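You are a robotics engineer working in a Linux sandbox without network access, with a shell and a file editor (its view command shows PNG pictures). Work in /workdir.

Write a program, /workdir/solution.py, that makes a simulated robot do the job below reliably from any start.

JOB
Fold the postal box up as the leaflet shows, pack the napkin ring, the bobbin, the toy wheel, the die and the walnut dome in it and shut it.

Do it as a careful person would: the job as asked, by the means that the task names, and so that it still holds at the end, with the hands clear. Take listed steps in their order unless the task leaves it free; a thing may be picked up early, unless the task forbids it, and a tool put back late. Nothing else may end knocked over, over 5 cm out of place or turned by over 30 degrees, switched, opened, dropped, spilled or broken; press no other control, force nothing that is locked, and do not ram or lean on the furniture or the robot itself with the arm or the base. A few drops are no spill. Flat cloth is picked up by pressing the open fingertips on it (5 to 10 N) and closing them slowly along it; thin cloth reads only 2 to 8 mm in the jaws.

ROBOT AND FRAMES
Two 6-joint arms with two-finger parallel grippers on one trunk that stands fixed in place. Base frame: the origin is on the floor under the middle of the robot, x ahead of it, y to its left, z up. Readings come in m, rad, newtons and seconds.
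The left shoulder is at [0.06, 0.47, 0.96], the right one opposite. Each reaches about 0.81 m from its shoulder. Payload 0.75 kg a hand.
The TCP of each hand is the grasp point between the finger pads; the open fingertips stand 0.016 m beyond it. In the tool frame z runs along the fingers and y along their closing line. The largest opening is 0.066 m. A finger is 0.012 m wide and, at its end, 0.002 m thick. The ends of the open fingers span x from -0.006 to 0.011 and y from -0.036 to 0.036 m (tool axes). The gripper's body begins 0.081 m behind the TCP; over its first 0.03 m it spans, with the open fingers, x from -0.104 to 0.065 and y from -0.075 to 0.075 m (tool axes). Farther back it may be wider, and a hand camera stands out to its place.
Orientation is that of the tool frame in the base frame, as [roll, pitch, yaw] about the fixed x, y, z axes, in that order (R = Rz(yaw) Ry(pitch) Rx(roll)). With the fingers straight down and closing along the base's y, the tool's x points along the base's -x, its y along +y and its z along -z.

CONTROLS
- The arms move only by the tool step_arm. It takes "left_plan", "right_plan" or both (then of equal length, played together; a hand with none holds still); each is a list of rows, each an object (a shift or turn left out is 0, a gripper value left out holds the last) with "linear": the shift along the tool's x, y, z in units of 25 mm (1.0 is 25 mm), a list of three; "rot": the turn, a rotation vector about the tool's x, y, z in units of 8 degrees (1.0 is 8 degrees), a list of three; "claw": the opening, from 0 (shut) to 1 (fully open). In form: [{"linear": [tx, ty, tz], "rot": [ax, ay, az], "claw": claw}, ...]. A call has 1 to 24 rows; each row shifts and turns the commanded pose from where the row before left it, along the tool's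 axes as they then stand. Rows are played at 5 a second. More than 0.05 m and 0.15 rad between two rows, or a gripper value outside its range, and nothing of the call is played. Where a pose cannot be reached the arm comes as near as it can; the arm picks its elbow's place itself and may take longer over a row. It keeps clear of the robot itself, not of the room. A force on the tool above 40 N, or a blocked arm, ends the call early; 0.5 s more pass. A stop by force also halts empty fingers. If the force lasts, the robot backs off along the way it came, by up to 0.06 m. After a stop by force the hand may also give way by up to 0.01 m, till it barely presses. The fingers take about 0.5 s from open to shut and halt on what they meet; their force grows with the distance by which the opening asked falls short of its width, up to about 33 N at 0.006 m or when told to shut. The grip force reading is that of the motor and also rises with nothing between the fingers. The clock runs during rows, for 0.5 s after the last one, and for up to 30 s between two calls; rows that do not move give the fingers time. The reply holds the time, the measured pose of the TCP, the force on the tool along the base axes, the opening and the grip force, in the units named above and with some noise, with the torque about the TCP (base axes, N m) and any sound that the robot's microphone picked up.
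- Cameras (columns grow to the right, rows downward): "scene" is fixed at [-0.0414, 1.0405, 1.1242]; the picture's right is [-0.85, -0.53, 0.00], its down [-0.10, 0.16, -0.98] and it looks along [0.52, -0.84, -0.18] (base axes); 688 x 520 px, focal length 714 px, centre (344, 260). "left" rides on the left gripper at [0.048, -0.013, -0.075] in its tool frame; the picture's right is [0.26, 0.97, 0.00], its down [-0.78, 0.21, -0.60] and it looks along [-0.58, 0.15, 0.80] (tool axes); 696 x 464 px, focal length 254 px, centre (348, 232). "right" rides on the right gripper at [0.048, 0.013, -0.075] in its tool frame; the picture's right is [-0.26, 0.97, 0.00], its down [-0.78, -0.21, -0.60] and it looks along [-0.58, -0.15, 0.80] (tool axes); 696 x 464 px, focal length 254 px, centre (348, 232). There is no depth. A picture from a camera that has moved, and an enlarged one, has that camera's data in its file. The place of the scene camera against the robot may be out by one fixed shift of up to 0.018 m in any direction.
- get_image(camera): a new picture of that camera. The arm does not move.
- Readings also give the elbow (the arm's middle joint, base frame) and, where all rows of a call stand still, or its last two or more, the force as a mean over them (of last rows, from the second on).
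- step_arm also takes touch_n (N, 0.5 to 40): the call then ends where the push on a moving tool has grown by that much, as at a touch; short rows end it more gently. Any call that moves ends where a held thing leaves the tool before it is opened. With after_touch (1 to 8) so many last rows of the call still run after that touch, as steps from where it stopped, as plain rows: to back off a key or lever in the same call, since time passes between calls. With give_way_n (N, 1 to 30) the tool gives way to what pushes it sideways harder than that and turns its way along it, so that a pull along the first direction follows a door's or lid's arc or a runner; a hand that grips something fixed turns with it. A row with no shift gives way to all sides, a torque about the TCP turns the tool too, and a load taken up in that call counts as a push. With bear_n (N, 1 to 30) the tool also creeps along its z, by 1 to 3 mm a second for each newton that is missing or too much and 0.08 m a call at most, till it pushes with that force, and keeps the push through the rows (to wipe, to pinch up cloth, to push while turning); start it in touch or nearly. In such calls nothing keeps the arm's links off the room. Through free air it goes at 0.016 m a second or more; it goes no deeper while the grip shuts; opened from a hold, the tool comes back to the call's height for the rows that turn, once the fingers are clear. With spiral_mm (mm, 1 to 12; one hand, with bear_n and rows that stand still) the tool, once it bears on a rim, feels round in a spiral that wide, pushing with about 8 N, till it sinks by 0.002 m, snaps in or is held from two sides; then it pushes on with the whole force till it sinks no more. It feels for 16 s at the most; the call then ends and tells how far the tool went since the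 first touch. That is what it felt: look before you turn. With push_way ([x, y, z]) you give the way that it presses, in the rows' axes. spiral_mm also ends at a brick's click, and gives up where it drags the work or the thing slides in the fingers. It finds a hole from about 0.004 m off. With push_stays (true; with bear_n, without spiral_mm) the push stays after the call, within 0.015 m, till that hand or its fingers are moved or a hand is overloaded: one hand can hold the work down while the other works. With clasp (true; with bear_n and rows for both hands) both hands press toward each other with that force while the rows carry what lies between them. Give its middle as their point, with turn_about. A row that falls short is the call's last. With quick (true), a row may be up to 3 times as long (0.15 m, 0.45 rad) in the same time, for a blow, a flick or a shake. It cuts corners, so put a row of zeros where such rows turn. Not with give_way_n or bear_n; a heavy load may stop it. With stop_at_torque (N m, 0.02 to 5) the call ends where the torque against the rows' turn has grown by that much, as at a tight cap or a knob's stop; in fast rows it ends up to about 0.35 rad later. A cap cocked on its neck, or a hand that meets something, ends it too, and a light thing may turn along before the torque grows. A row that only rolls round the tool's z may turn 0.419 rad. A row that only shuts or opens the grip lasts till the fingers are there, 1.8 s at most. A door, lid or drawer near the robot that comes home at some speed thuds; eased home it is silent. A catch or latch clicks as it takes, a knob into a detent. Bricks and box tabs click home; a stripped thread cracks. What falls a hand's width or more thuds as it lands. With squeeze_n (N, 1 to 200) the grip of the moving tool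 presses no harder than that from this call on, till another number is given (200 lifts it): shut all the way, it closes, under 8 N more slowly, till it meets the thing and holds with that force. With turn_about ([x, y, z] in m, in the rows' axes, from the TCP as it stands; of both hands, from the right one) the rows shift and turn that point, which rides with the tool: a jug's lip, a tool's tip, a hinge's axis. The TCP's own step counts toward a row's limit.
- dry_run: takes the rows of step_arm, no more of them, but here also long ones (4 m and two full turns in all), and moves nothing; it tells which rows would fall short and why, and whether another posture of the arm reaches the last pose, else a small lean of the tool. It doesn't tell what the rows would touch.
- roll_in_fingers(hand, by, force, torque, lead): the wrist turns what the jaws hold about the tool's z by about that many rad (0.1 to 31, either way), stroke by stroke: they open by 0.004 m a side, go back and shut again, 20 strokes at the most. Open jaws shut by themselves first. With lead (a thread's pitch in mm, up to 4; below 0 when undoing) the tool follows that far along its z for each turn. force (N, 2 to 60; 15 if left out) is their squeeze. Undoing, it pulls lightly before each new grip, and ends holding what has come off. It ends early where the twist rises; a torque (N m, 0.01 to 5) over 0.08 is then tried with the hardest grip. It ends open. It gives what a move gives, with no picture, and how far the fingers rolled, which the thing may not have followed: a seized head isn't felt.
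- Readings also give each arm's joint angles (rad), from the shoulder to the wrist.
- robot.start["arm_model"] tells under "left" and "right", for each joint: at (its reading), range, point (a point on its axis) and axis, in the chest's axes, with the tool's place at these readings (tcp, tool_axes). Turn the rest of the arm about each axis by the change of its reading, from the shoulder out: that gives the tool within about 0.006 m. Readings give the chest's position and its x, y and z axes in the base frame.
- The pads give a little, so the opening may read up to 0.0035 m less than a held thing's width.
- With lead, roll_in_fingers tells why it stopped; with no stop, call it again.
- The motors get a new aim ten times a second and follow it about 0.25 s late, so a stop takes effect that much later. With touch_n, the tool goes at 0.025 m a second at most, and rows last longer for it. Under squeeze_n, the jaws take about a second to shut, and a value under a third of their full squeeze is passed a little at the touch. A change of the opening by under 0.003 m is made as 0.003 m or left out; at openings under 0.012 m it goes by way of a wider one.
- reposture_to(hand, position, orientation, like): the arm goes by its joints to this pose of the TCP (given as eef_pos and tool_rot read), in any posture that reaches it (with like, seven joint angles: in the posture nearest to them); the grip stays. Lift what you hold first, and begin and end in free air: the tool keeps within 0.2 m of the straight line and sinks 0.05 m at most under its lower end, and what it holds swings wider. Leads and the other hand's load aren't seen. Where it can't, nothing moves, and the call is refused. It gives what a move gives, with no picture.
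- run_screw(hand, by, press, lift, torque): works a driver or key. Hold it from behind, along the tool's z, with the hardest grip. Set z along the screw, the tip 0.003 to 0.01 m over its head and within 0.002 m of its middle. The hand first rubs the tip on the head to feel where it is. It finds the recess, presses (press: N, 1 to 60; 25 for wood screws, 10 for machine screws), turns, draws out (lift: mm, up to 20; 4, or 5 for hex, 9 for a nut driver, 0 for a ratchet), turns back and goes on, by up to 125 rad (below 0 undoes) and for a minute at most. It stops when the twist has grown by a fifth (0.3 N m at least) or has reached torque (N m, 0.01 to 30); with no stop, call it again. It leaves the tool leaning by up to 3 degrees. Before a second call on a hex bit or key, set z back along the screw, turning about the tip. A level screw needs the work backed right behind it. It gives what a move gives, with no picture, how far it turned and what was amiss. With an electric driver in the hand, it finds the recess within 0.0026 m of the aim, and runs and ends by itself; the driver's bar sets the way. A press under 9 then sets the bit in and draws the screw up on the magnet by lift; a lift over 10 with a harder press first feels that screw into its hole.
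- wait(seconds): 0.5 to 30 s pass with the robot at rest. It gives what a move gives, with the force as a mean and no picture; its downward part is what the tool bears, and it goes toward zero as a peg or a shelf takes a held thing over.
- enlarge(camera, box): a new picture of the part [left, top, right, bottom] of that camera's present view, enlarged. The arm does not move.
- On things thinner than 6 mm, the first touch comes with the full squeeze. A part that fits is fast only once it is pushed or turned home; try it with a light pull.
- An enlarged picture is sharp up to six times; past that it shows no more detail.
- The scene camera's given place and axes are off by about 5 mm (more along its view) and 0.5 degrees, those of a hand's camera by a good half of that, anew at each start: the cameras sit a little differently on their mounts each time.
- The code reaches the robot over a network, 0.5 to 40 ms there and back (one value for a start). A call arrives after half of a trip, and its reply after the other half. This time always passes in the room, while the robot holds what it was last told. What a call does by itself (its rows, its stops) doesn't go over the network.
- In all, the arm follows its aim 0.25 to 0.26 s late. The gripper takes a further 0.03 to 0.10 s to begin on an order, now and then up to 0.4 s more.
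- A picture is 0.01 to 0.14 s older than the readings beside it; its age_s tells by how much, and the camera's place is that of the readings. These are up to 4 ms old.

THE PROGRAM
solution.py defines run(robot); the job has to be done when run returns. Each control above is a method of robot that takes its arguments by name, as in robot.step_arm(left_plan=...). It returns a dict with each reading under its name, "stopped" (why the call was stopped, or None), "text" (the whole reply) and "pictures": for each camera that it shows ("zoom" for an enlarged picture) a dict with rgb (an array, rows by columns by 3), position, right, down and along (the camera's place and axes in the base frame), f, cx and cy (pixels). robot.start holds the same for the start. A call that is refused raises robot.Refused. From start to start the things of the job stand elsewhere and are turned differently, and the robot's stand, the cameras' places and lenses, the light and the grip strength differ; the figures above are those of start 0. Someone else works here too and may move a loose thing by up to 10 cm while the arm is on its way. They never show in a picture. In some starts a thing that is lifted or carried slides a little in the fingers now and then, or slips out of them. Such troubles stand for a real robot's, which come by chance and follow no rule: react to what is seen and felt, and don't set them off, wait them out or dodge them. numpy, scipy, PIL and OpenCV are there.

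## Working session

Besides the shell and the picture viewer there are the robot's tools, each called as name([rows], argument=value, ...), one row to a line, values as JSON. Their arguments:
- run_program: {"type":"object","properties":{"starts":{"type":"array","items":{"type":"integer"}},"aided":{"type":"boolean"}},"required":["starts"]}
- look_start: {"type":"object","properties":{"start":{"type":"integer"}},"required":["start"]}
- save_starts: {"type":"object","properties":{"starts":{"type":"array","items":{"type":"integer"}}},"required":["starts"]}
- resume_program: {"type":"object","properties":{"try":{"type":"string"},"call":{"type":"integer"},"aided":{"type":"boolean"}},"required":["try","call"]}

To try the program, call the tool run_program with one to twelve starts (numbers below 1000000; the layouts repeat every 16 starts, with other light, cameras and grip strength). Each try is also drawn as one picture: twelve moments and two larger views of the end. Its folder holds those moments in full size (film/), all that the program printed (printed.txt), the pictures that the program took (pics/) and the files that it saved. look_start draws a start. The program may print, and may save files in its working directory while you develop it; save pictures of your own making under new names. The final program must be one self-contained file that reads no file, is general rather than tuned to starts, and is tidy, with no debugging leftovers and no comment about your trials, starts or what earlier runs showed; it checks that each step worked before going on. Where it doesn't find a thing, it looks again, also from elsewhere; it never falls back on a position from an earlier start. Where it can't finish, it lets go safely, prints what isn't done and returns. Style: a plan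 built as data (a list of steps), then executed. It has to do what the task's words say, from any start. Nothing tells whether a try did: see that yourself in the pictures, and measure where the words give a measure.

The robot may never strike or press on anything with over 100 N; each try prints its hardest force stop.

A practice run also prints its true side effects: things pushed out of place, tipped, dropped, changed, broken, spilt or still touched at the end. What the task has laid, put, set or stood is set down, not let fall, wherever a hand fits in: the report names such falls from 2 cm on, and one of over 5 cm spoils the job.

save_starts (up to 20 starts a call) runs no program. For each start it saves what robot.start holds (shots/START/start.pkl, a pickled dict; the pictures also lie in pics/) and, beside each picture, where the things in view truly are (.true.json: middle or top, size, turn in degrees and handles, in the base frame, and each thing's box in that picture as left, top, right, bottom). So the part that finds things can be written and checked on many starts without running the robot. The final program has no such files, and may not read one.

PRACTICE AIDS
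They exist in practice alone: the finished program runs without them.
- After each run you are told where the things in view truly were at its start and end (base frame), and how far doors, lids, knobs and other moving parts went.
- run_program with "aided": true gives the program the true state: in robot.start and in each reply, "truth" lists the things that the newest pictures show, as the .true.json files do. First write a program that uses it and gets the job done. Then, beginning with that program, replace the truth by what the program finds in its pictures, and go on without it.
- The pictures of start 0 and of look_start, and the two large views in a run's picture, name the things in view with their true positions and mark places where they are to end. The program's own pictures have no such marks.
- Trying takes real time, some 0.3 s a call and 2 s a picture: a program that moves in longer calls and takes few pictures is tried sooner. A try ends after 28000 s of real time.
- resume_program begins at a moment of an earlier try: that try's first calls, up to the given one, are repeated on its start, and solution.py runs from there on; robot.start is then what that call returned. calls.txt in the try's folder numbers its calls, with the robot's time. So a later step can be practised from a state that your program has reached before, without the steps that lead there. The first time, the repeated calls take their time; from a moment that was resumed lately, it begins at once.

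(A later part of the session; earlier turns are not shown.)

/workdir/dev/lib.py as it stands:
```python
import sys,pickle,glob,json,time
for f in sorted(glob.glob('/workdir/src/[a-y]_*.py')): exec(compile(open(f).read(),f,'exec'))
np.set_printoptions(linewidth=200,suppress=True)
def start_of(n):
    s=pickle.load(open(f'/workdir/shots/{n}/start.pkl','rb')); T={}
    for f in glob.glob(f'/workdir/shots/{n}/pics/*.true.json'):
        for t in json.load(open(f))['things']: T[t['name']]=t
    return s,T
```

```bash
cd /workdir; cat src/l_plan.py; cat src/m_run.py
```

```text
# ---------------------------------------------------------------- where the box has to lie for each step

ENOUGH = 0.15                                                   # the least score at which a way is taken


def fitness(way, hand, places, world, solids):
    """How well a hand can go a way with the box at each place; 1 is ample room in the joints and all round."""
    t, B = box_frame(places)
    fit = np.full(len(places), -1.0)
    wrists = placed(way.p - 0.2 * way.R[..., 2], t, B) - shoulder(hand)
    i = np.flatnonzero((wrists ** 2).sum(2).max(1) < 0.602 ** 2)
    if len(i):
        p, R = placed(way.p, t[i], B[i]), B[i, None] @ way.R
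        q = inverse(hand, p, R)
        fit[i] = np.minimum(joint_margin(q) / 0.12, -distance(placed(way.support, t[i], B[i]), [world.table]).max(1) / 0.012)
        p, R, q, i = (part[fit[i] > 0] for part in (p, R, q, i))
    if len(i):
        gaps = np.minimum(distance(placed(way.outline, t[i], B[i]), solids).min(1),
                          distance(link_points(hand, q, p, R), solids).min((1, 2)) - 0.035)
        fit[i] = np.minimum(fit[i], gaps / 0.015)
    return np.minimum(fit, 1.3) - way.cost


def best_ways(ways, places, world, solids):
    """For each place the best score, and the numbers of that way and of its hand."""
    front = int(level(world.place[2]) @ (shoulder("right") - shoulder("left")) > 0)
    best, choice, known = np.full(len(places), -1.0), np.zeros((len(places), 2), int), {}
    for k in np.argsort([way.cost for way in ways]):
        way = ways[k]
        if not all(len(suit) for _, suit, _ in way.helpers):
            continue
        for h in {None: (0, 1), "left": (0,), "right": (1,), "front": (front,), "back": (1 - front,)}[way.role]:
            i = np.flatnonzero(best < 1.3 - way.cost)
            score = fitness(way, HANDS[h], places[i], world, solids)
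            for n, (holders, suit, _) in enumerate(way.helpers):
                if (h, n) not in known:
                    known[h, n] = np.array([fitness(other, HANDS[1 - h], places, world, solids) for other in holders])
                score = np.minimum(score, known[h, n][suit][:, i].max(0)) + 0.01 * score
            better = score > best[i]
            best[i[better]], choice[i[better]] = score[better], (k, h)
    return best, choice


def chosen(world, ways, choice):
    """The way with these numbers, and for each task of the other hand the best way that keeps clear of this arm."""
    def score(holder, links):
        fit = fitness(holder, other, world.place[None], world, world.fixed)[0]
        gap = cdist(placed(BODY, holder.p, holder.R).reshape(-1, 3), links.reshape(-1, 3)).min()
        return fit > 0, min(fit, (gap - 0.045) / 0.02 - holder.cost)

    way, other, (t, B) = ways[choice[0]], HANDS[1 - choice[1]], box_frame(world.place)
    way.hand, p, R = HANDS[choice[1]], placed(way.p, t, B), B @ way.R
    links = world.point_in_box(link_points(way.hand, inverse(way.hand, p, R), p, R))
    way.holders = [max((holders[k] for k in suit), key=lambda holder: score(holder, links[during]))
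                   for holders, suit, during in way.helpers]
    for holder in way.holders:
        holder.hand = other
    return way


def card_points(angles):
    """Points along the card's cut edges and over its panels, box frame."""
    frames = panel_frames(angles)
    grid = np.array(list(product(np.arange(-320, 180, 30), np.arange(-120, 121, 30)))) * MM
    return np.vstack([edge_points(angles, slice(None, None, 6))[0]] + [
        grid[inside(PANELS[name]["poly"], grid)] @ R[:, :2].T + t for name, (R, t) in frames.items()])


def lying(stages, places, world):
    """How well the card lies at each place, at all these angles: clear of what stands round it, its base on the table."""
    t, B = box_frame(places)
    over = distance(placed(np.c_[PANELS["base"]["poly"], np.zeros(4)], t, B), [world.table]).max(1)
    pts = np.unique(np.vstack([card_points(angles) for angles in stages]).round(4), axis=0)
    return np.minimum(distance(placed(pts, t, B), world.fixed).min(1) / 0.012, 0.95 - over / 0.07)


def stages_of(step, angles):
    """The card's angles before a step, half way and after it."""
    after = step.result(angles)
    return [angles, {name: (angles[name] + after[name]) / 2 for name in angles}, after]


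def low_points(angles, ways=()):
    """Where the card and the hands come as low as the things stand, box frame."""
    pts = np.vstack([card_points(angles), *(way.outline for way in ways)])
    return pts[pts[:, 2] < 0.042]


class Planner:
    """Chooses a place of the box for each step, gets it there, and clears the things out of its way."""

    def __init__(self, world):
        self.world, self.known, self.tables, self.reaches = world, {}, {}, {}
        self.passed_on, self.failed = set(), []
        centre, axes_of, half, _ = world.table

        def grid(margin, *steps):
            spans = (np.arange(margin - size, size - margin, step) for size, step in zip(half, steps))
            return centre[:2] + np.array(list(product(*spans))) @ axes_of[:2, :2].T

        square = np.arctan2(*axes_of[1::-1, 0])
        square += np.pi * (abs(wrap(square - world.place[2])) > np.pi / 2)
        headings = {round(wrap(square + a * DEG - world.place[2]) / (4 * DEG)) for a in (-20, -10, 0, 10, 20)}
        places = np.array([(*spot, world.place[2] + k * 4 * DEG) for spot in grid(0.05, 0.02, 0.012) for k in headings])
        far = np.array([np.linalg.norm(places[:, :2] - shoulder(hand)[:2], axis=1) for hand in HANDS])
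        near = (far.min(0) < 0.7) & (far.max(0) < 0.9)
        self.places = places[near & (lying([dict.fromkeys(NAMES[1:], 90 * DEG)], places, world) > 0.45)]
        spots = grid(0.04, 0.02, 0.02)
        room = distance(np.c_[spots, np.full(len(spots), TABLE + 0.045)], world.fixed)
        self.nooks = spots[(room > 0) & (room <= 0.045)]
        self.spots = spots[(room > 0.045) & (np.linalg.norm(spots - world.place[:2] - 0.25 * level(square)[:2], axis=1) < 0.45)]

    def ways(self, step, angles):
        key = step, *(round(a / (6 * DEG)) for a in angles.values())
            self.known[key] = step.ways(angles)
            for way in self.known[key]:
                way.cost += sum(0.15 for failed, R in self.failed if failed is step and np.abs(way.R[1] - R).max() < 0.08)

    def distrust(self, step, way):
        """Prefer other ways to one that has failed."""
        self.failed.append((step, way.R[1]))
        self.known, self.tables = ({key: value for key, value in kept.items() if key[0] is not step}
                                   for kept in (self.known, self.tables))

    def scores(self, step, angles, places, slack=0.0):
        """The step's ways, with the best score and the choice among them at each place."""
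        ways, lies = self.ways(step, angles), lying(stages_of(step, angles), places, self.world) + slack
        score, choice = np.full(len(lies), -1.0), np.zeros((len(lies), 2), int)
        if isinstance(step, Pack):
            score = step.scores(self.world, ways, angles, places) if step.name in self.world.items else lies
        else:
            score[lies > 0], choice[lies > 0] = best_ways(ways, places[lies > 0], self.world, self.world.fixed)
        return ways, np.minimum(score, lies), choice

    def room_left(self, ways, choice, angles, places, names):
        """How far the card and the hand stay from each of these things, at each place."""
        t, B = box_frame(places)
        at = np.einsum("kni,nij->nkj", np.array([self.world.items[name] for name in names]).reshape(-1, 1, 3) - t, B)
        gaps = cKDTree(low_points(angles)[:, :2]).query(at[..., :2])[0]
        for k in np.unique(choice[:, 0]):
            pts, i = ways[k].outline[ways[k].outline[:, 2] < 0.042, :2], choice[:, 0] == k
            gaps[i] = np.minimum(gaps[i], cKDTree(pts).query(at[i, :, :2])[0])
        return gaps

    def route(self, steps, stuck=(), drags=0):
        """For each step a place of the box, the way that suits there, the card's angles and the cost."""
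        world, places, names = self.world, np.vstack([self.world.place, self.places]), list(self.world.items)
        moved = np.array(list(product((0, 1), repeat=len(names))), bool).reshape(2 ** len(names), -1)
        value = (0.4 * moved.sum(1) ** 2 + moved @ [50 * (name in stuck) for name in names])[:, None]
        apart, spin = cdist(places[:, :2], places[:, :2]), cdist(places[:, 2:], places[:, 2:])
        efforts = np.where(spin <= 1.8 * apart, 0.8 + 2 * apart + spin, 30).astype("f4") * ~np.eye(len(places), dtype=bool)
        last = np.zeros(1, int)
        angles, stages, stay, loaded = world.angles, [], True, bool(world.packed)
        for step in steps:
            key = step, *(at.tobytes() for at in world.items.values() if isinstance(step, Pack))
            if key not in self.tables:
                self.tables[key] = angles, *self.scores(step, angles, self.places)
            planned, ways, score, choice = self.tables[key]
            here = self.scores(step, planned if stages else angles, places[:1], 0.5) if stay else (ways, [-1], choice[:1])
            score, choice, stay = np.r_[here[1], score], np.vstack([here[2], choice]), here[1][0] > ENOUGH
            i = np.flatnonzero(score >= min(ENOUGH, score.max()))
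            cost = np.where(score[i] > ENOUGH, (1.3 - np.minimum(score[i], 1.3)) ** 3, 8 + 12 * (score[i] <= 0))
            gaps = np.vstack([self.room_left(w, choice[k], angles, places[k], names) + slack
                              for w, k, slack in ((here[0], i[i == 0], 0.008), (ways, i[i > 0], 0))])
            moving = efforts[i][:, last] * np.float32(1 + loaded + max(drags - 1, 0) * (not stages))
            before = np.array([(moving + row).argmin(1) for row in value.astype("f4")])
            value = np.take_along_axis(value, before, 1) + moving[np.arange(len(i)), before]
            value += cost + 40 * (~moved @ (gaps < 0.04).T)
            stages.append((i, before, cost, (here[0], ways), choice, angles))
            angles, last = step.result(angles), i
            if isinstance(step, Pack):
                moved, loaded = moved | (np.array(names) == step.name), True
        (subset, k), route = np.unravel_index(value.argmin(), value.shape), []
        for i, before, cost, ways, choice, angles in stages[::-1]:
            route.insert(0, (places[i[k]], ways[int(i[k] > 0)], choice[i[k]], angles, cost[k]))
            k = before[subset, k]
        return route

    def taken(self, route):
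        """The table's ground that the card and the low parts of the hands need along a route."""
        last = self.world.place
        pts = [placed(low_points(self.world.angles), *box_frame(last))]
        for place, ways, choice, angles, _ in route:
            pts.append(placed(low_points(angles, [ways[choice[0]]]), *box_frame(place)))
            between = np.linspace(last, place, int(np.linalg.norm((place - last)[:2]) / 0.03) + 2)[1:-1]
            pts += list(placed(low_points(angles), *box_frame(between)))
            last = place
        return cKDTree(np.vstack(pts)[:, :2])

    def reach(self, hand, lean):
        """How well a hand, at a lean, can hold a thing on each spot of the bare table."""
        if (hand, lean) not in self.reaches:
            p, R = holding("walnut dome", self.spots, lean, YAWS)
            score = np.minimum(joint_margin(inverse(hand, p, R)[..., None, :]) / 0.12, 1.3)
            i, j = np.nonzero(score > 0)
            score[i, j] = np.minimum(score[i, j], distance(placed(CORNERS, p[i, j], R[j]), self.world.fixed).min(1) / 0.02)
            self.reaches[hand, lean] = score.max(1) * (1 - (lean / 72) ** 2)
        return self.reaches[hand, lean]

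    def free_spots(self, name, route=(), apart=0.068):
        others = np.array([at[:2] for other, at in self.world.items.items() if other != name] + [(9, 9)])
        return (cdist(self.spots, others).min(1) > apart) & (self.taken(route).query(self.spots)[0] > 0.048)

    def stand(self, name, merit, onward):
        """Stand a thing on the spot of the highest merit that it can be brought to and taken on from."""
        world, best = self.world, (0, None)
        options, was = picks(world, name), world.items[name]
        can = np.max([np.minimum(score.max(), self.reach(*key)) for key, (score, _) in options.items()] + [0 * merit], 0)
        merit = np.where((can > 0) & (merit > 0), merit + np.minimum(can, 0.6), 0) - np.linalg.norm(self.spots - was[:2], axis=1)
        for k in np.argsort(-merit)[:40]:
            choice = merit[k] > 0 and best[0] < 0.5 and transport(world, name, options, self.spots[k])
            if choice:
                world.items[name] = np.r_[self.spots[k], choice[4]]
                best = max(best, (min(choice[0], onward()), k), key=lambda option: option[0])
                world.items[name] = was
        return best[1] is not None and carry(world, name, self.spots[best[1]])

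    def park(self, name, route, packing):
        """Stand a thing off a route's ground, best where it is handy for packing, or else where the other hand can take it."""
        def easily():
            now = max((score.max() - abs(lean) / 150 for (_, lean), (score, _) in picks(self.world, name).items()), default=0)
            return max(now / 5, min(now, self.scores(packing[0], packing[1][3], packing[1][0][None])[1][0]))

        keys = list(product(HANDS, LEANS))
        reach = np.max([self.reach(*key) for key in keys], 0)
        handy = np.maximum(np.max([self.reach(*key) - abs(key[1]) / 100 for key in keys], 0), 0.25 * reach)
        handy /= 1 + (cdist(self.spots, np.vstack([self.nooks, self.spots[reach < 0.2]])) < 0.09).sum(1) / 15   # open ground is better
        turns = [k for k in range(len(route) - 1, 0, -1) if (route[k][0] != route[k - 1][0]).any()]
        for stages, apart in [(len(route), 0.068), *((k, 0.057) for k in [len(route), *turns, 1])]:
            if self.stand(name, handy * self.free_spots(name, route[:stages], apart), easily):
                return True
        if name in self.passed_on:
            return False
        self.passed_on.add(name)
        tried, handy = picks(self.world, name), handy * self.free_spots(name, route[:1], 0.057)
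        onward = np.max([np.minimum(self.reach(*key), np.minimum(self.reach(*key), handy).max())
                         for key in keys if key not in tried] + [0 * handy], 0)
        return self.stand(name, onward * self.free_spots(name), easily)

    def bring_nearer(self, name, to):
        """Stand a thing where a hand can take it on to a place in the box."""
        def onward():
            return (transport(world, name, picks(world, name), to, floor) or [0])[0]

        world, floor = self.world, TABLE + 2 * HALF
        merit = np.max([np.minimum(self.reach(hand, lean), hold_scores(
            world, hand, name, to, lean, YAWS, ITEMS[name][0] * MM + 0.008, floor).max()) for hand, lean in product(HANDS, LEANS)], 0)
        return self.stand(name, merit * self.free_spots(name), onward)

    def drag(self, to):
        """Press both fingertips on the card and slide it to a place, or as far that way as a hand can, if any can."""
        world, ways = self.world, []
        start, walls = world.place.copy(), panel_solids(world.angles, 5 * MM)
        held = [item_solid(name, at, HALF) for name, at in world.packed.items()]
        spots = list(product((0, 35), (0, 35, -35)))
        if bend(world.angles, "back wall") < 6:                 # fingertips that slip would push a raised one down
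            spots += [(-35, 0), (-35, 35), (-35, -35), (-180, 0), (-240, 0)]
        for (u, v), yaw, lean, opening in product(spots, range(0, 360, 45), (0, 15, -15, 30, -30, 42, -42), (56, 8)):
            if opening > 8 or held:
                R = axes(-UP, level(yaw * DEG)) @ turn(Y_ * lean * DEG)
                at = np.array([u, v, 1.5 + 4.8 * abs(sin(lean))]) * MM
                pose = at - R @ TIP, R, opening * MM
                tips = [at * [1, 1, 0] + s * R[:, 1] * opening * MM / 2 for s in (1, -1)]
                way = Way([raised(pose, 0.06), pose], (lean / 60) ** 2 + np.hypot(u + 40, v) / 900 + (opening < 56) / 4, tips)
                if way.room(walls, walls + held) > 0:
                    ways.append(way)
        across = world.table[1][:2, 1]
        sideways = np.r_[across * ((to - start)[:2] @ across), 0]
        for corner in (to, start + sideways, to - sideways):
            path = np.linspace(start, corner, 7)
            lies = lying([world.angles], path, world)
            if lies.min() > min(lies[0], lies[-1], 0.6) - 0.2 and np.linalg.norm((corner - start)[:2]) > 0.01:
                break
        else:
            path = np.linspace(start, to, 7)
        solids = world.fixed + [item_solid(*item) for item in world.items.items()]
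        scores = np.array([[np.minimum.accumulate(fitness(way, hand, path, world, solids)) for hand in HANDS] for way in ways])
        if not ways or scores[..., 1].max() <= ENOUGH:
            return False
        merit = np.where(scores > ENOUGH, scores + np.arange(7), -1)[..., 1:]
        k, h, far = np.unravel_index(merit.argmax(), merit.shape)
        self.slide(ways[k], world.arms[HANDS[h]], path[far + 1])
        return True

    def slide(self, way, arm, end):
        world, start = self.world, self.world.place.copy()
        world.rest(HANDS[arm.hand == "left"])
        world.travel(arm.hand, world.to_base(way.pose(0)))
        world.look(arm.hand)
        if np.linalg.norm((world.place - start)[:2]) > 0.025:
            return
        start = world.place.copy()
        pose = world.to_base(way.pose(1))
        arm.move([raised(pose, 10 * MM)], step=12 * MM, free=True)
        arm.move([pose], step=4 * MM, rest=0)
        arm.bear(pose, 12)
        first, length = arm.tip(), np.linalg.norm((end - start)[:2])
        pull = np.r_[unit((end - start)[:2]), 0] * 4
        for part in np.array_split(np.linspace(start, end, int(length / 0.01) + 5)[1:], int(length / 0.06) + 1):
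            arm.press([(t + B @ way.p[1], B @ way.R[1]) for t, B in zip(*box_frame(part))], 12, step=14 * MM, shove=pull)
            note(world, arm, "drag")
        share = (arm.tip() - first)[:2] @ (end - start)[:2] / length ** 2
        p, R = arm.pose()
        arm.move([(p + UP * 0.015, R), (p + UP * 0.08, R, OPEN)], step=15 * MM)
        world.place[:] = start + (end - start) * np.clip(share, 0, 1.1)
        world.disturbed(4 * MM + 0.05 * length, 3 * DEG)
        world.inspect(arm.hand, Raise.panels * int(bend(world.angles, "back wall") > 6))

    def prepare(self, steps):
        """Make the first of these steps possible, and give the way to do it."""
        world, stuck, drags = self.world, set(), 0
        for _ in range(16):
            route = self.route(steps, stuck, drags)
            if not drags and (route[0][0] != world.place).any():            # go by the card's angles as they have turned out
                self.tables = {key: table for key, table in self.tables.items()
                               if key[0] is not steps[0] or table[1] is self.ways(steps[0], world.angles)}
                route = self.route(steps, stuck)
            place, ways, choice, _, cost = route[0]
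            report(world, route)
            if cost > 10:
                raise Failed("there is no place for the box where the hands can do this")
            now, moving = self.taken(route[:1]), (place != world.place).any()
            in_way = [name for name, at in world.items.items() if now.query(at[:2])[0] < 0.03 + 0.008 * moving
                      and name not in stuck and (moving or not isinstance(steps[0], Pack))]
            if in_way:
                in_way.sort(key=lambda name: -max((score.max() for score, _ in picks(world, name).values()), default=0))
                packing = {step.name: (step, stage) for step, stage in zip(steps, route) if isinstance(step, Pack)}
                stuck = set() if any(self.park(name, route, packing[name]) for name in in_way) else stuck | set(in_way)
            elif not moving:
                return chosen(world, ways, choice)
            elif self.drag(place):
                drags += 1
                if stuck:                                       # the card may have pushed these along
                    find_items(world, list(world.items))
            else:
                ways, score, choice = self.scores(steps[0], world.angles, world.place[None], 0.5)
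                if score[0] <= 0:
                    raise Failed("no hand can slide the box")
                return chosen(world, ways, choice[0])
        raise Failed("the box could not be brought into place")


# ---------------------------------------------------------------- the job

def make_plan():
    plan = [Fold(f"{side} side", *angles) for side in ("right", "left") for angles in ((24, 30), (55, 68), (84, 89, True))]
    plan += [Ear(f"{side} {end} ear") for end in ("front", "back") for side in ("right", "left")]
    plan += [Fold("inner wall", 16, 21), Bend("inner wall", 40, 54), Fold("inner wall", 74, 84, True)]
    plan += [Bend("front wall", 13, 21), Lock()]
    plan += [Fold(f"{side} lid wing", *angles) for side in ("right", "left") for angles in ((50, 68), (88, 94, True))]
    plan += [Fold("lid flap", 25, 54, True), Fold("lid flap", 50, 56, True)]
    return plan + [Lift(), Raise(), *map(Pack, ITEMS), Shut(), Home()]


def let_go(world):
    """After a mishap: set down what is carried, open the fingers and lift the hands clear, a pinning hand last."""
    for arm in sorted(world.arms.values(), key=lambda arm: abs(arm.width - 4 * MM) < MM):
        if arm.load:
            put_back(world, arm)
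            continue
        p, R = arm.pose()
        if arm.tip()[2] > TABLE + 0.1 and world.gaps(arm.hand, p[None], R[None], arm.width)[0] > 0.01:
            continue
        back = unit(UP - R[:, 2])
        try:
            arm.opening = arm.width if arm.squeeze < 5 else arm.opening
            arm.move([(p + UP * 4 * MM, R)])
            arm.grip(min(OPEN, arm.width + 0.014 * (arm.squeeze > 2)), squeeze_n=200)
            arm.move([(p + back * 0.03, R), (p + back * 0.05 + UP * 0.035, R)], step=12 * MM)
        except (Failed, world.robot.Refused):
            with suppress(Failed, world.robot.Refused):
                arm.grip(min(OPEN, arm.width + 0.014 * (arm.squeeze > 2)), squeeze_n=200)
                arm.swing(arm.q - [0, 0.2, 0, 0, 0, 0])


def take_stock(world, step):
    """Find out anew how the box and the things lie."""
    let_go(world)
    world.disturbed(15 * MM, 6 * DEG)
    near, far = sorted(HANDS, key=lambda hand: np.linalg.norm(world.arms[hand].tip()[:2] - world.place[:2]))
    world.rest(far)
    world.inspect(near, step.panels)
    if world.items:
        find_items(world, list(world.items))


def carry_out(world, planner, steps):
    """Do the first of these steps, and try again till the pictures show it done."""
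    step, tries = steps[0], 0.0
    unsure = isinstance(step, Shut)                             # the lid has not been in view while packing
    while unsure or not step.done(world):
        if tries >= step.tries + unsure:
            raise Failed(f"could not {step.what}")
        way = None
        try:
            if unsure:
                take_stock(world, step)
                unsure = False
                continue
            way = planner.prepare(steps)
            if way.role is None:
                world.rest(HANDS[way.hand == "left"])
            step.do(world, way, *[planner] * isinstance(step, Pack))
            tries += 1
        except Exception as trouble:
            print(f"Trying to {step.what}: {trouble}.")
            note_trouble(world, trouble)
            tries, unsure = tries + getattr(trouble, "weight", 1), True
            if way and not isinstance(trouble, Moved):
                planner.distrust(step, way)


def run(robot):
    world, plan = World(robot), make_plan()
    packing = [step for step in plan if isinstance(step, Pack)]
    try:
        survey(world)
        planner = Planner(world)
        while plan:
            carry_out(world, planner, plan)
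            plan = [step for step in packing if step not in plan and not step.done(world)] + plan[1:]
        print("The box is folded, packed and shut.")
    except Exception as trouble:
        print(f"Giving up: {trouble}. Not done: {'; '.join(step.what for step in plan)}.")
        with suppress(Failed, robot.Refused):
            let_go(world)
    for hand in HANDS:
        with suppress(Failed, robot.Refused):
            world.rest(hand)
```

```bash
cd /workdir; grep -n "Trying\|STOP.*force\|BUG\|Failed\|GONE\|CLIP\|MARK\|Giving" runs/116_start43/out.txt | tail -50 | cut -c1-200; echo; grep -n "Trying\|STOP.*force\|BUG\|Failed\|GONE\|CLIP\|MARK\|Giving" runs/116_start56/out.txt | tail -30 | cut -c1-200
```

```text
17:MARK 25 58s 46s  [0] fold the right side to 24 degrees
51:MARK 95 231s 356s  [1] fold the right side to 55 degrees
63:MARK 116 269s 375s  [2] fold the right side to 84 degrees
78:MARK 137 302s 394s  [3] fold the left side to 24 degrees
91:MARK 158 341s 415s  [4] fold the left side to 55 degrees
104:MARK 181 384s 437s  [5] fold the left side to 84 degrees
120:MARK 204 423s 458s  [6] turn the right front ear in
131:MARK 236 482s 491s  [7] turn the left front ear in
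143:MARK 266 538s 518s  [8] turn the right back ear in
165:MARK 326 663s 591s  [9] turn the left back ear in
176:MARK 355 719s 627s  [10] fold the inner wall to 16 degrees
201:MARK 396 792s 662s  [11] bend the inner wall to 40 degrees
219:MARK 433 858s 705s  [12] fold the inner wall to 74 degrees
230:MARK 451 892s 723s  [13] bend the front wall to 13 degrees
240:MARK 474 931s 745s  [14] lock the front wall
273:MARK 530 1022s 800s  [15] fold the right lid wing to 50 degrees
308:MARK 595 1137s 869s  [16] fold the right lid wing to 88 degrees
309:MARK 595 1137s 869s  [17] fold the left lid wing to 50 degrees
334:MARK 638 1217s 914s  [18] fold the left lid wing to 88 degrees
335:MARK 638 1217s 914s  [19] fold the lid flap to 25 degrees
350:MARK 666 1268s 942s  [20] fold the lid flap to 50 degrees
351:MARK 666 1268s 942s  [21] lift the lid
362:MARK 689 1313s 966s  [22] raise the back wall
371:MARK 710 1365s 993s  [23] pack the napkin ring
383:Trying to pack the napkin ring: the bobbin was not where it had been seen.
399:Trying to pack the napkin ring: the bobbin is not to be seen.
440:Trying to pack the napkin ring: the napkin ring slipped out.
451:MARK 855 1705s 1169s  [24] pack the bobbin
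453:Trying to pack the bobbin: no hand can bring the bobbin there.
462:Trying to pack the bobbin: no hand can bring the bobbin there.
472:Trying to pack the bobbin: no hand can bring the bobbin there.
481:Trying to pack the bobbin: there is no place for the box where the hands can do this.
490:Trying to pack the bobbin: no hand can bring the bobbin there.
500:Trying to pack the bobbin: there is no place for the box where the hands can do this.
509:Trying to pack the bobbin: no hand can bring the bobbin there.
519:Trying to pack the bobbin: there is no place for the box where the hands can do this.
532:    raise Failed(f"could not {step.what}")
533:lib.Failed: could not pack the bobbin

112:MARK 202 404s 456s  [5] fold the left side to 84 degrees
128:MARK 223 436s 475s  [6] turn the right front ear in
139:MARK 251 489s 503s  [7] turn the left front ear in
150:MARK 281 543s 539s  [8] turn the right back ear in
177:MARK 351 687s 630s  [9] turn the left back ear in
187:MARK 379 736s 660s  [10] fold the inner wall to 16 degrees
217:MARK 433 833s 721s  [11] bend the inner wall to 40 degrees
228:MARK 457 875s 748s  [12] fold the inner wall to 74 degrees
241:MARK 477 913s 769s  [13] bend the front wall to 13 degrees
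253:MARK 501 951s 794s  [14] lock the front wall
289:MARK 557 1032s 852s  [15] fold the right lid wing to 50 degrees
341:MARK 654 1208s 958s  [16] fold the right lid wing to 88 degrees
342:MARK 654 1208s 958s  [17] fold the left lid wing to 50 degrees
366:MARK 703 1286s 1000s  [18] fold the left lid wing to 88 degrees
367:MARK 703 1286s 1000s  [19] fold the lid flap to 25 degrees
390:MARK 745 1364s 1043s  [20] fold the lid flap to 50 degrees
391:MARK 745 1364s 1043s  [21] lift the lid
402:MARK 768 1408s 1071s  [22] raise the back wall
410:MARK 786 1445s 1091s  [23] pack the napkin ring
426:Trying to pack the napkin ring: the napkin ring was not where it had been seen.
434:Trying to pack the napkin ring: there is no place for the box where the hands can do this.
441:Trying to pack the napkin ring: there is no place for the box where the hands can do this.
448:Trying to pack the napkin ring: there is no place for the box where the hands can do this.
456:Trying to pack the napkin ring: there is no place for the box where the hands can do this.
463:Trying to pack the napkin ring: there is no place for the box where the hands can do this.
470:Trying to pack the napkin ring: there is no place for the box where the hands can do this.
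477:Trying to pack the napkin ring: there is no place for the box where the hands can do this.
484:Trying to pack the napkin ring: there is no place for the box where the hands can do this.
496:    raise Failed(f"could not {step.what}")
497:lib.Failed: could not pack the napkin ring
```

```bash
cd /workdir; sed -n 360,482p runs/116_start43/out.txt | cut -c1-230
```

```text
   T 689 {box: (0.478, 0.028, 51.0, 0)}
  doubt 5.9  689 look r n 294 good 0.99 dx [-1.9 -4.7  0. ] err [ 4.7 -2.3] -0.6 {'back wall': (10, None), 'lid': (1, None), 'lid flap': (59, None)}
MARK 689 1313s 966s  [22] raise the back wall
  route from [0.365 0.317] 50 -> here right cost 0.36 score 0.95 {'figures': (1, 28, 34)} 
   T 696 {lid flap: 60, lid: -1}
  696 look l n 67 good 1.00 dx [ 1.6 -0.6 -0.4] err [ 3.7 -2.8] -0.5 
 702 pin: l tips [25.7 2.2 1.7] [23.7 -1.3 2.5] lag [ 0.3 -0.4 0.4] F [ 0. 8. 18.] w 4.1/4.0 sq 0
 704 swing [49. 6.]: r tips [-208.2 5.1 133.4] [-208.3 0.5 131. ] lag [ 1.8 -1.6 3.3] F [-4. 1. 0.] w 5.2/6.0 sq 0
 705 swing [88. 11.]: r tips [-74.4 4.8 172.7] [-74.5 0.2 170.3] lag [ 1.8 -1.2 2.4] F [-5. 1. 0.] w 5.2/6.0 sq 0
   T 710 {lid flap: 61, box: (0.514, 0.084, 63.0, 0), bobbin: (0.625, 0.146, 0.756, 0)}
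  doubt 3.8  710 look r n 358 good 0.88 dx [-94.1  84.3   0.6] err [ 13.9 -25.2] -0.2 {'back wall': (28, None), 'lid': (3, None)}
MARK 710 1365s 993s  [23] pack the napkin ring
  route from [0.42  0.325] 63 -> [0.284 0.317] 65 left cost 0.00 score 1.11 {} 
  714 spot bobbin 0.32 moved [ 3.8 36. ] err [-21.6  21.4] {'bob': 17.2, 'toy': 23.4, 'wal': 19.9, 'die': 25.9, 'nap': 26.1}
   T 720 {lid: 0, back wall: 32}
  720 look r n 297 good 0.63 UNSOUND dx [-10.8 -11.    1.1] err [  9.5 -15.4] 0.4 
  items die 2.9 0.90 [-11.9  21.2] wal 5.3 0.80 [-11.9  19.7] nap 6.2 0.83 [-10.9  21.2] bob 13.0 0.50 [-435.9 -274.3] toy 20.3 0.55 [-194.4  -66.8]
  722 look r n 314 good 0.65 UNSOUND dx [ -6.1 -11.8  -1. ] err [  9.  -17.9] -0.0 
  items toy 2.7 0.92 [-11.9  20.7] die 2.9 0.90 [-11.9  21.2] wal 5.3 0.80 [-11.9  19.7] nap 6.2 0.83 [-10.9  21.2] bob 13.0 0.50 [-435.9 -274.3]
  724 look r n 248 good 0.84 dx [ -7.6 -13.9  -0.6] err [  9.1 -16. ] 0.1 
  items toy 2.7 0.92 [-7.1 11.5] die 2.9 0.90 [-7.1 12. ] wal 4.3 0.83 [ 3.4 -3. ] nap 6.2 0.83 [-6.1 12. ] bob 13.0 0.50 [-431.1 -283.5]
  730 look l n 176 good 0.90 dx [-4.1 -4.   0. ] err [  7.3 -13. ] 0.3 
  items toy 2.7 0.92 [-5.3  8.5] die 2.9 0.90 [-5.3  9. ] wal 4.3 0.83 [ 5.2 -6. ] nap 6.2 0.83 [-4.3  9. ] bob 7.9 0.75 [-1.3  4.5]
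Trying to pack the napkin ring: the bobbin was not where it had been seen.
  doubt 4.0  733 look l n 399 good 0.94 dx [-8.6 -6.1  0.5] err [ 6.5 -4.2] 0.0 {'back wall': (29, 32), 'lid': (3, 0)}
  739 look r n 279 good 0.91 dx [ 1.4 -3.3  0.4] err [ 4.2 -4.5] -0.0 
  items die 2.6 0.91 [-0.7  0.5] wal 5.0 0.81 [-1.2 -2. ] nap 5.6 0.85 [-1.2 -1. ] toy 16.2 0.38 [-1.2  0. ]
  741 look r n 307 good 0.79 UNSOUND dx [-0.4 -0.7  0.5] err [ 3.8 -4.2] 0.0 
  items die 2.5 0.91 [-1.7  1.5] toy 2.6 0.93 [-2.2  0.5] wal 5.0 0.81 [-1.2 -2. ] nap 5.6 0.85 [-1.2 -1. ]
  746 look r n 252 good 0.88 dx [-0.6 -0.8  0.2] err [ 4.  -4.1] -0.0 
  items die 2.5 0.91 [-1.5  1.1] toy 2.6 0.93 [-2.   0.1] wal 5.0 0.81 [-1.  -2.4] nap 5.6 0.85 [-1.  -1.4]
  750 look l n 182 good 0.91 dx [ 0.9  0.9 -0.2] err [ 4.4 -4.7] -0.1 
  items die 2.5 0.91 [-1.9  1.7] toy 2.6 0.93 [-2.4  0.7] wal 5.0 0.81 [-1.4 -1.8] nap 5.6 0.85 [-1.4 -0.8]
  752 look l n 222 good 0.95 dx [ 0.6  0.3 -0.5] err [ 4.5 -5. ] -0.1 
  items die 2.5 0.91 [-2.  2.] toy 2.6 0.93 [-2.5  1. ] wal 5.0 0.81 [-1.5 -1.5] nap 5.6 0.85 [-1.5 -0.5]
  756 look r n 410 good 0.78 UNSOUND dx [-0.8 -0.8  0.7] err [ 4.5 -4.7] -0.1 
  items die 2.5 0.91 [-2.  2.] wal 2.6 0.91 [-2.5  3. ] toy 2.6 0.93 [-2.5  1. ] nap 5.6 0.85 [-1.5 -0.5]
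  761 look l n 217 good 0.95 dx [-0.   0.  -0.1] err [ 4.4 -5. ] -0.1 
  items die 2.5 0.91 [-1.9  2. ] wal 2.6 0.91 [-2.4  3. ] toy 2.6 0.93 [-2.4  1. ] nap 5.6 0.85 [-1.4 -0.5]
Trying to pack the napkin ring: the bobbin is not to be seen.
  doubt 4.9  763 look l n 373 good 0.90 dx [-2.5 -0.6  0.3] err [ 5.8 -3.5] -0.2 {'back wall': (27, 32), 'lid': (5, 0)}
  769 look r n 269 good 0.92 dx [ 1.8 -0.9 -0.2] err [ 4.6 -4.6] -0.2 
  items die 2.8 0.91 [-1.1 -0.9] wal 4.6 0.83 [-1.6 -1.9] nap 5.9 0.83 [-1.6 -1.9] toy 16.1 0.39 [-1.6  0.1]
  771 look r n 320 good 0.80 UNSOUND dx [-0.3 -0.5  0.3] err [ 4.3 -4.4] -0.2 
  items die 2.2 0.92 [-2.1  0.6] toy 2.8 0.92 [-2.6  0.6] wal 4.6 0.83 [-1.6 -1.9] nap 5.9 0.83 [-1.6 -1.9]
  773 look r n 241 good 0.92 dx [ 0.1  0.9 -0.3] err [ 4.9 -4.8] -0.2 
  items die 2.2 0.92 [-2.4  0.8] toy 2.8 0.92 [-2.9  0.8] wal 4.6 0.83 [-1.9 -1.7] nap 5.9 0.83 [-1.9 -1.7]
  779 look l n 165 good 0.93 dx [ 0.9  1.7 -0.4] err [ 5.6 -5.7] -0.3 
  items die 2.2 0.92 [-3.1  1.7] toy 2.8 0.92 [-3.6  1.7] wal 4.6 0.83 [-2.6 -0.8] nap 5.9 0.83 [-2.6 -0.8] bob 9.2 0.70 [0.4 1.2]
  route from [0.428 0.305] 63 -> [0.284 0.317] 65 left cost 0.00 score 1.11 {} 
  route from [0.428 0.305] 63 -> [0.284 0.317] 65 left cost 0.00 score 1.11 {} 
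  782 look l n 84 good 1.00 dx [-0.2 -0.7  0.4] err [ 5.3 -5.4] -0.2 
 788 drag: l tips [-17.3 10. 3.6] [-72.8 9.7 3.6] lag [-1.9 1.7 -0.9] F [6. 4. 9.] w 55.5/56.0 sq 0
 789 drag: l tips [-57.8 20.4 3.9] [-112.9 18.6 3.6] lag [-8.4 3.3 -1. ] F [ 9. 3. 19.] w 55.1/56.0 sq 0
 790 drag: l tips [-115. 35.4 3.8] [-170.9 33.8 3.8] lag [ 2.1 -0.3 -1.1] F [ 9. 3. 14.] w 55.9/56.0 sq 1
   T 793 {lid: -2, lid flap: 60, back wall: 27, box: (0.431, -0.015, 66.0, 0)}
  doubt 3.7  793 look l n 239 good 0.93 dx [-12.    8.1  -0.2] err [ 3.9 -6.1] -0.4 {'back wall': (25, 27), 'lid': (1, -2)}
  799 look r n 266 good 0.94 dx [-0.6 -0.8  0.2] err [ 3.5 -5.6] -0.3 
  items die 2.3 0.92 [-0.   0.1] wal 4.3 0.84 [-0.5 -2.4] nap 5.2 0.86 [-0.5 -0.9] bob 9.5 0.63 [-0.5  0.6] toy 15.5 0.41 [-0.5  0.1]
  801 look r n 155 good 0.94 dx [-0.   0.5 -0.2] err [ 3.7 -5.6] -0.3 
  items toy 2.2 0.94 [-1.7  0.1] die 2.3 0.92 [-0.2  0.1] wal 4.3 0.84 [-0.7 -2.4] nap 5.2 0.86 [-0.7 -0.9] bob 9.5 0.63 [-0.7  0.6]
  803 look r n 165 good 0.96 dx [-0.4  0.2 -0.1] err [ 3.9 -5.4] -0.3 
  items toy 2.2 0.94 [-1.9 -0.1] die 2.3 0.92 [-0.4 -0.1] wal 4.3 0.84 [-0.9 -2.6] nap 5.2 0.86 [-0.9 -1.1] bob 7.5 0.71 [ 2.1 -0.1]
  route from [0.298 0.317] 66 -> [0.284 0.317] 65 left cost 0.00 score 1.11 {} 
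  808 look r n 118 good 0.92 dx [-0.8 -0.3  0.3] err [ 3.9 -4.8] -0.3 
 814 drag: r tips [16. 38.4 1.6] [-39.1 38.8 1.6] lag [-2.3 1.5 -0.1] F [10. -5. 12.] w 55.1/56.0 sq 0
   T 817 {back wall: 26, box: (0.424, -0.023, 66.0, 0)}
  doubt 4.1  817 look r n 270 good 0.90 dx [ 1.4  6.4 -0.3] err [ 6.5 -5.6] -0.2 {'back wall': (24, 26), 'lid': (0, -2)}
  819 look r n 71 good 0.99 dx [-0.5 -1.6 -0.3] err [ 5.8 -4.6] -0.3 
  items wal 2.1 0.93 [-0.3 -1.9] toy 2.6 0.93 [-1.3 -0.9] die 3.1 0.89 [-0.8 -0.9] nap 6.1 0.82 [-1.8 -1.9]
  823 look l n 63 good 1.00 dx [ 0.2 -0.9 -0.2] err [ 5.3 -4.6] -0.2 
  items wal 2.1 0.93 [ 0.2 -1.9] toy 2.6 0.93 [-0.8 -0.9] die 3.1 0.89 [-0.3 -0.9] nap 6.1 0.82 [-1.3 -1.9] bob 9.7 0.63 [-0.8 -1.4]
  827 look r n 190 good 0.96 dx [ 0.2 -0.9  0.4] err [ 4.8 -4.5] -0.2 
  items wal 2.1 0.93 [ 0.7 -2. ] toy 2.6 0.93 [-0.3 -1. ] die 2.9 0.89 [0.2 0.5] nap 5.9 0.81 [-0.8 -0.5] bob 9.7 0.63 [-0.3 -1.5]
  route from [0.289 0.318] 66 -> here left cost 0.00 score 1.16 {} 
  832 spot napkin ring 0.92 moved [0.  0.7] err [-0.8  0.2] {'bob': 17.5, 'toy': 18.1, 'wal': 17.7, 'die': 16.0, 'nap': 3.3}
 835 took napkin ring: r tips [ -6.7 -215.4 5.5] [ -37.6 -240.8 5.6] lag [1.5 0.7 1.6] F [-2. 1. 1.] w 40.0/0.0 sq 16
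   T 838 {napkin ring: (0.44, -0.072, 0.813, 2)}
  838 look r n 37 good 0.86 dx [ 0.  -0.  -0.2] err [ 4.8 -4.6] -0.2 
   STOP 839 stopped in row 8 (right hand): the held thing left the tool; the commanded pose is now the measured one
Trying to pack the napkin ring: the napkin ring slipped out.
   T 844 {napkin ring: (0.446, -0.073, 0.757, 0)}
  doubt 4.3  844 look r n 252 good 0.89 dx [-0.8  1.4 -0.3] err [ 6.4 -4.5] -0.3 {'back wall': (24, 26), 'lid': (0, -2)}
  847 look r n 288 good 0.95 dx [ 0.1 -2.5  0.5] err [ 4.9 -3.8] -0.3 
  items die 3.5 0.87 [-1.4 -0.2] wal 4.0 0.85 [-0.4 -1.2] toy 15.4 0.41 [-1.9 -0.2] bob 21.6 0.50 [-178.9 -218.2]
  849 look r n 131 good 0.95 dx [-0.1  0.1 -0.4] err [ 4.9 -3.7] -0.2 
  items toy 2.4 0.92 [-1.9 -0.3] wal 2.7 0.90 [ 0.6 -1.3] die 3.5 0.87 [-1.4 -0.3] nap 13.4 0.65 [-2.9  2.2] bob 23.4 0.42 [-380.4 -514.8]
  853 look l n 112 good 0.99 dx [ 0.2 -0.2 -0.2] err [ 4.8 -3.9] -0.2 
  items toy 2.4 0.92 [-1.8 -0.1] die 2.6 0.91 [-1.3 -0.1] wal 2.7 0.90 [ 0.7 -1.1] bob 11.4 0.56 [-1.8 -2.1] nap 13.4 0.65 [-2.8  2.4]
  855 look l n 141 good 0.95 dx [ 0.   0.2 -0.1] err [ 4.8 -3.9] -0.3 
  items toy 2.4 0.92 [-1.8 -0.1] die 2.6 0.91 [-1.3 -0.1] wal 2.7 0.90 [ 0.7 -1.1] bob 11.4 0.56 [-1.8 -2.1] nap 11.8 0.76 [-2.8 -0.6]
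MARK 855 1705s 1169s  [24] pack the bobbin
  route from [0.29  0.317] 66 -> here left cost 0.00 score 0.41 {} 
Trying to pack the bobbin: no hand can bring the bobbin there.
  doubt 8.5  857 look l n 238 good 0.89 dx [ 0.5 -0.8 -0.3] err [ 4.  -5.1] -0.5 {'back wall': (25, 26), 'lid': (0, -2)}
  863 look r n 246 good 0.94 dx [-0.  -0.6  0.2] err [ 3.6 -5.1] -0.4 
  items die 2.1 0.93 [-0.1 -0.4] wal 4.4 0.83 [-0.6 -2.9] bob 9.3 0.63 [0.9 0.1] toy 26.9 0.29 [-0.6 -0.4]
  865 look r n 159 good 0.92 dx [-0.1  0.4 -0.2] err [ 3.8 -5.1] -0.4 
  items toy 2.1 0.93 [-2.3 -0.4] die 2.1 0.93 [-0.3 -0.4] wal 4.4 0.83 [-0.8 -2.9] bob 9.3 0.63 [0.7 0.1]
  867 look r n 153 good 0.97 dx [-0.3  0.2 -0.1] err [ 3.9 -5. ] -0.4 
  items toy 2.1 0.93 [-2.4 -0.5] die 2.1 0.93 [-0.4 -0.5] wal 4.4 0.83 [-0.9 -3. ] bob 8.1 0.71 [ 2.1 -0.5]
  route from [0.288 0.318] 66 -> here left cost 0.15 score -0.70 {} 
Trying to pack the bobbin: no hand can bring the bobbin there.
  doubt 9.6  873 look: no fit
  doubt 9.6  876 look r n 445 good 0.92 dx [ 0.6  2.  -0. ] err [ 5.4 -6.5] -0.4 {'back wall': (23, 26), 'lid': (2, -2)}
  878 look r n 250 good 0.94 dx [-0.2 -1.8  0.3] err [ 4.4 -5.9] -0.4 
  items die 1.9 0.94 [-0.9  0.4] wal 5.0 0.81 [ 0.1 -2.1] bob 9.4 0.64 [0.1 0.9] toy 16.8 0.34 [0.1 0.4]
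  880 look r n 155 good 0.93 dx [-0.1  0.3 -0.3] err [ 4.5 -5.9] -0.4 
  items die 1.9 0.94 [-1.   0.4] toy 2.1 0.93 [-1.5  0.4] wal 5.0 0.81 [ 0.  -2.1] bob 9.4 0.64 [0.  0.9]
  882 look r n 153 good 0.98 dx [-0.4 -0.2 -0.1] err [ 4.5 -5.5] -0.4 
  items die 1.9 0.94 [-1.  0.] toy 2.1 0.93 [-1.5  0. ] wal 4.7 0.81 [ 1.  -2.5] bob 8.0 0.72 [1.5 0. ]
  route from [0.288 0.318] 66 -> here left cost 0.30 score -0.70 {} 
Trying to pack the bobbin: no hand can bring the bobbin there.
  doubt 9.3  888 look r n 351 good 0.87 dx [-3.9 -2.   0.2] err [ 1.2 -0.7] 0.1 {'back wall': (24, 26), 'lid': (2, -2)}
  891 look r n 246 good 0.96 dx [2.3 2.9 0.5] err [ 3.4 -2.8] -0.2 
  items die 2.0 0.93 [ 0.1 -1.2] wal 4.7 0.82 [-0.4 -3.7] bob 10.2 0.61 [1.1 0.3] toy 16.8 0.35 [-0.4 -1.2]
  893 look r n 157 good 0.95 dx [ 0.4  0.6 -0.1] err [ 3.6 -3.2] -0.2 
  items die 2.0 0.93 [-0.1 -0.8] toy 2.2 0.93 [-2.1 -0.8] wal 4.7 0.82 [-0.6 -3.3] bob 10.2 0.61 [0.9 0.7]
  895 look r n 152 good 0.98 dx [ 0.1  0.2 -0.1] err [ 3.7 -3.3] -0.3 
  items die 2.0 0.93 [-0.2 -0.7] toy 2.2 0.93 [-2.2 -0.7] wal 4.7 0.82 [-0.7 -3.2] bob 8.6 0.68 [ 2.3 -0.7]
  route from [0.289 0.316] 66 -> here left cost 0.45 score -1.41 {} 
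Trying to pack the bobbin: there is no place for the box where the hands can do this.
  doubt 8.7  897 look r n 427 good 0.92 dx [ 0.9  2.6 -0.4] err [ 5.6 -5.1] -0.3 {'back wall': (22, 26), 'lid': (2, -2)}
```

```bash
cd /workdir; sed -n 408,442p runs/116_start56/out.txt | cut -c1-260; cat dev/at.py; ls runs/116_start56/mark*
```

```text
 781 swing [88. 11.]: r tips [-75.6 6.3 171.1] [-75.5 0.3 167.9] lag [ 2.9 -2. 4.5] F [-6. -0. 0.] w 6.8/6.0 sq 0
  doubt 4.1  786 look r n 432 good 0.93 dx [-3.9 -0.2  0.2] err [2.5 5.3] -0.2 {'back wall': (29, None), 'lid': (2, None)}
MARK 786 1445s 1091s  [23] pack the napkin ring
  route from [0.368 0.311] 51 -> [0.255 0.315] 56 left cost 0.00 score 0.57 {} 
   T 790 {left back ear: 88}
  790 look l n 86 good 0.88 dx [2.  1.  0.1] err [2.3 3.6] -0.2 
 796 drag: l tips [-25.7 4. 2.4] [-82.2 1.5 2.3] lag [-5.5 1.9 0.4] F [ 6. -0. 15.] w 56.6/56.0 sq 1
 797 drag: l tips [-77.3 10.6 2.3] [-133.4 5.  2. ] lag [-6. 0.8 0.6] F [10. 5. 19.] w 56.4/56.0 sq 0
   T 800 {right lid wing: 96, lid: -2, back wall: 27, box: (0.417, -0.033, 55.0, 0)}
  doubt 3.8  800 look: no fit
  doubt 6.9  802 look l n 342 good 0.97 dx [-16.    2.2  -0.7] err [0.9 1.8] -0.1 {'back wall': (25, 27), 'lid': (0, -2)}
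  route from [0.276 0.316] 55 -> here left cost 0.00 score 0.57 {} 
   T 807 {napkin ring: (0.63, -0.206, 0.754, 0)}
  807 spot napkin ring -0.36 moved [4.5 0.8] err [-20.3  57.4] {'bob': 40.7, 'toy': 42.6, 'wal': 42.4, 'die': 40.4, 'nap': 43.0}
  809 look r n 92 good 0.98 dx [ 0.4 -0.1  0. ] err [0.7 1.6] -0.2 
  items wal 2.5 0.92 [2.3 0.4] toy 3.8 0.87 [1.8 0.9] bob 5.5 0.90 [-0.2  1.4] nap 5.6 0.88 [ 2.3 -0.6]
  813 look l n 33 good 1.00 dx [ 0.8 -0.3 -0.1] err [0.2 1.1] -0.1 
  items wal 2.5 0.92 [2.8 0.9] die 2.9 0.90 [0.8 0.9] toy 3.8 0.87 [2.3 1.4] bob 5.5 0.90 [0.3 1.9] nap 5.6 0.88 [ 2.8 -0.1]
Trying to pack the napkin ring: the napkin ring was not where it had been seen.
  doubt 4.0  815 look: no fit
  doubt 6.5  817 look l n 281 good 0.95 dx [-0.7  1.  -0.2] err [1.5 1.2] -0.1 {'back wall': (25, 27), 'lid': (0, -2)}
  822 look r n 79 good 1.00 dx [ 0.3 -0.8 -0.1] err [0.9 1.3] -0.2 
  items wal 2.5 0.91 [2.1 2.2] toy 3.5 0.88 [3.1 2.7] nap 6.0 0.82 [2.1 1.2] bob 6.4 0.87 [1.1 1.2]
  826 look l n 36 good 1.00 dx [ 0.9 -0.6 -0.1] err [0.3 0.9] -0.1 
  items wal 2.5 0.91 [2.7 2.6] die 2.9 0.90 [1.2 1.1] toy 3.5 0.88 [3.7 3.1] nap 6.0 0.82 [2.7 1.6] bob 6.4 0.87 [1.7 1.6]
  route from [0.274 0.316] 55 -> [0.295 0.303] 56 left cost 0.00 score -1.41 {} 
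Trying to pack the napkin ring: there is no place for the box where the hands can do this.
  doubt 4.1  828 look l n 211 good 0.81 dx [-0.2  1.1 -0.3] err [1.1 1. ] 0.0 {'back wall': (25, 27), 'lid': (1, -2)}
  833 look r n 77 good 1.00 dx [ 0.4 -0.8 -0.1] err [0.7 1.2] -0.1 
  items wal 2.5 0.91 [2.3 2.3] toy 2.9 0.90 [1.8 1.3] nap 4.5 0.87 [2.8 0.8] bob 6.5 0.86 [-0.2  1.3]
  837 look l n 35 good 1.00 dx [ 0.8 -0.2 -0.1] err [0.3 0.6] -0.1 
  items wal 2.5 0.91 [2.7 2.9] toy 2.9 0.90 [2.2 1.9] die 2.9 0.90 [ 0.7 -0.1] nap 4.5 0.87 [3.2 1.4] bob 6.5 0.86 [0.2 1.9]
  route from [0.274 0.316] 55 -> [0.295 0.303] 56 left cost 0.00 score -1.41 {} 
Trying to pack the napkin ring: there is no place for the box where the hands can do this.
  doubt 4.1  839 look l n 211 good 0.80 dx [ 0.3  0.5 -0.2] err [0.4 0.5] 0.0 {'back wall': (25, 27), 'lid': (0, -2)}
"""a world as it was at a mark"""
from shots import *
import lib
def at_mark(run,n):
    w=World(_R); d,arms,last,true,k=pickle.load(open(glob.glob(f'/workdir/runs/{run}*/mark{n}.pkl')[0],'rb'))
    w.x[:]=d.pop('x'); w.__dict__.update(d)
    for h,a in w.arms.items():
        a.__dict__.update(arms[h]); a.view=View(_S['pictures'][h]); a.view.hidden=grown(finger_mask(a.view,a,OPEN),12)
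    return w,k,true
from shots import _R,_S
def at_call(run,mark,n):
    """a world at a mark, with the arms as they stood after call n"""
    w,k,true=at_mark(run,mark)
    for e in pickle.load(open(glob.glob(f'/workdir/runs/{run}*/log.pkl')[0],'rb')):
        if e['n']<=n:
            a=w.arms[e['h']]; a.q=np.array(e['r'][e['h']+'_joint angles'])[JOINTS]; a.goal=e['goal']; a.width=a.opening=e['r'][e['h']+'_grip_width']
    return w,k,true
runs/116_start56/mark105.pkl
runs/116_start56/mark127.pkl
runs/116_start56/mark166.pkl
runs/116_start56/mark202.pkl
runs/116_start56/mark223.pkl
runs/116_start56/mark23.pkl
runs/116_start56/mark251.pkl
runs/116_start56/mark281.pkl
runs/116_start56/mark351.pkl
runs/116_start56/mark379.pkl
runs/116_start56/mark433.pkl
runs/116_start56/mark457.pkl
runs/116_start56/mark477.pkl
runs/116_start56/mark501.pkl
runs/116_start56/mark557.pkl
runs/116_start56/mark654.pkl
runs/116_start56/mark703.pkl
runs/116_start56/mark745.pkl
runs/116_start56/mark768.pkl
runs/116_start56/mark786.pkl
runs/116_start56/mark85.pkl
```

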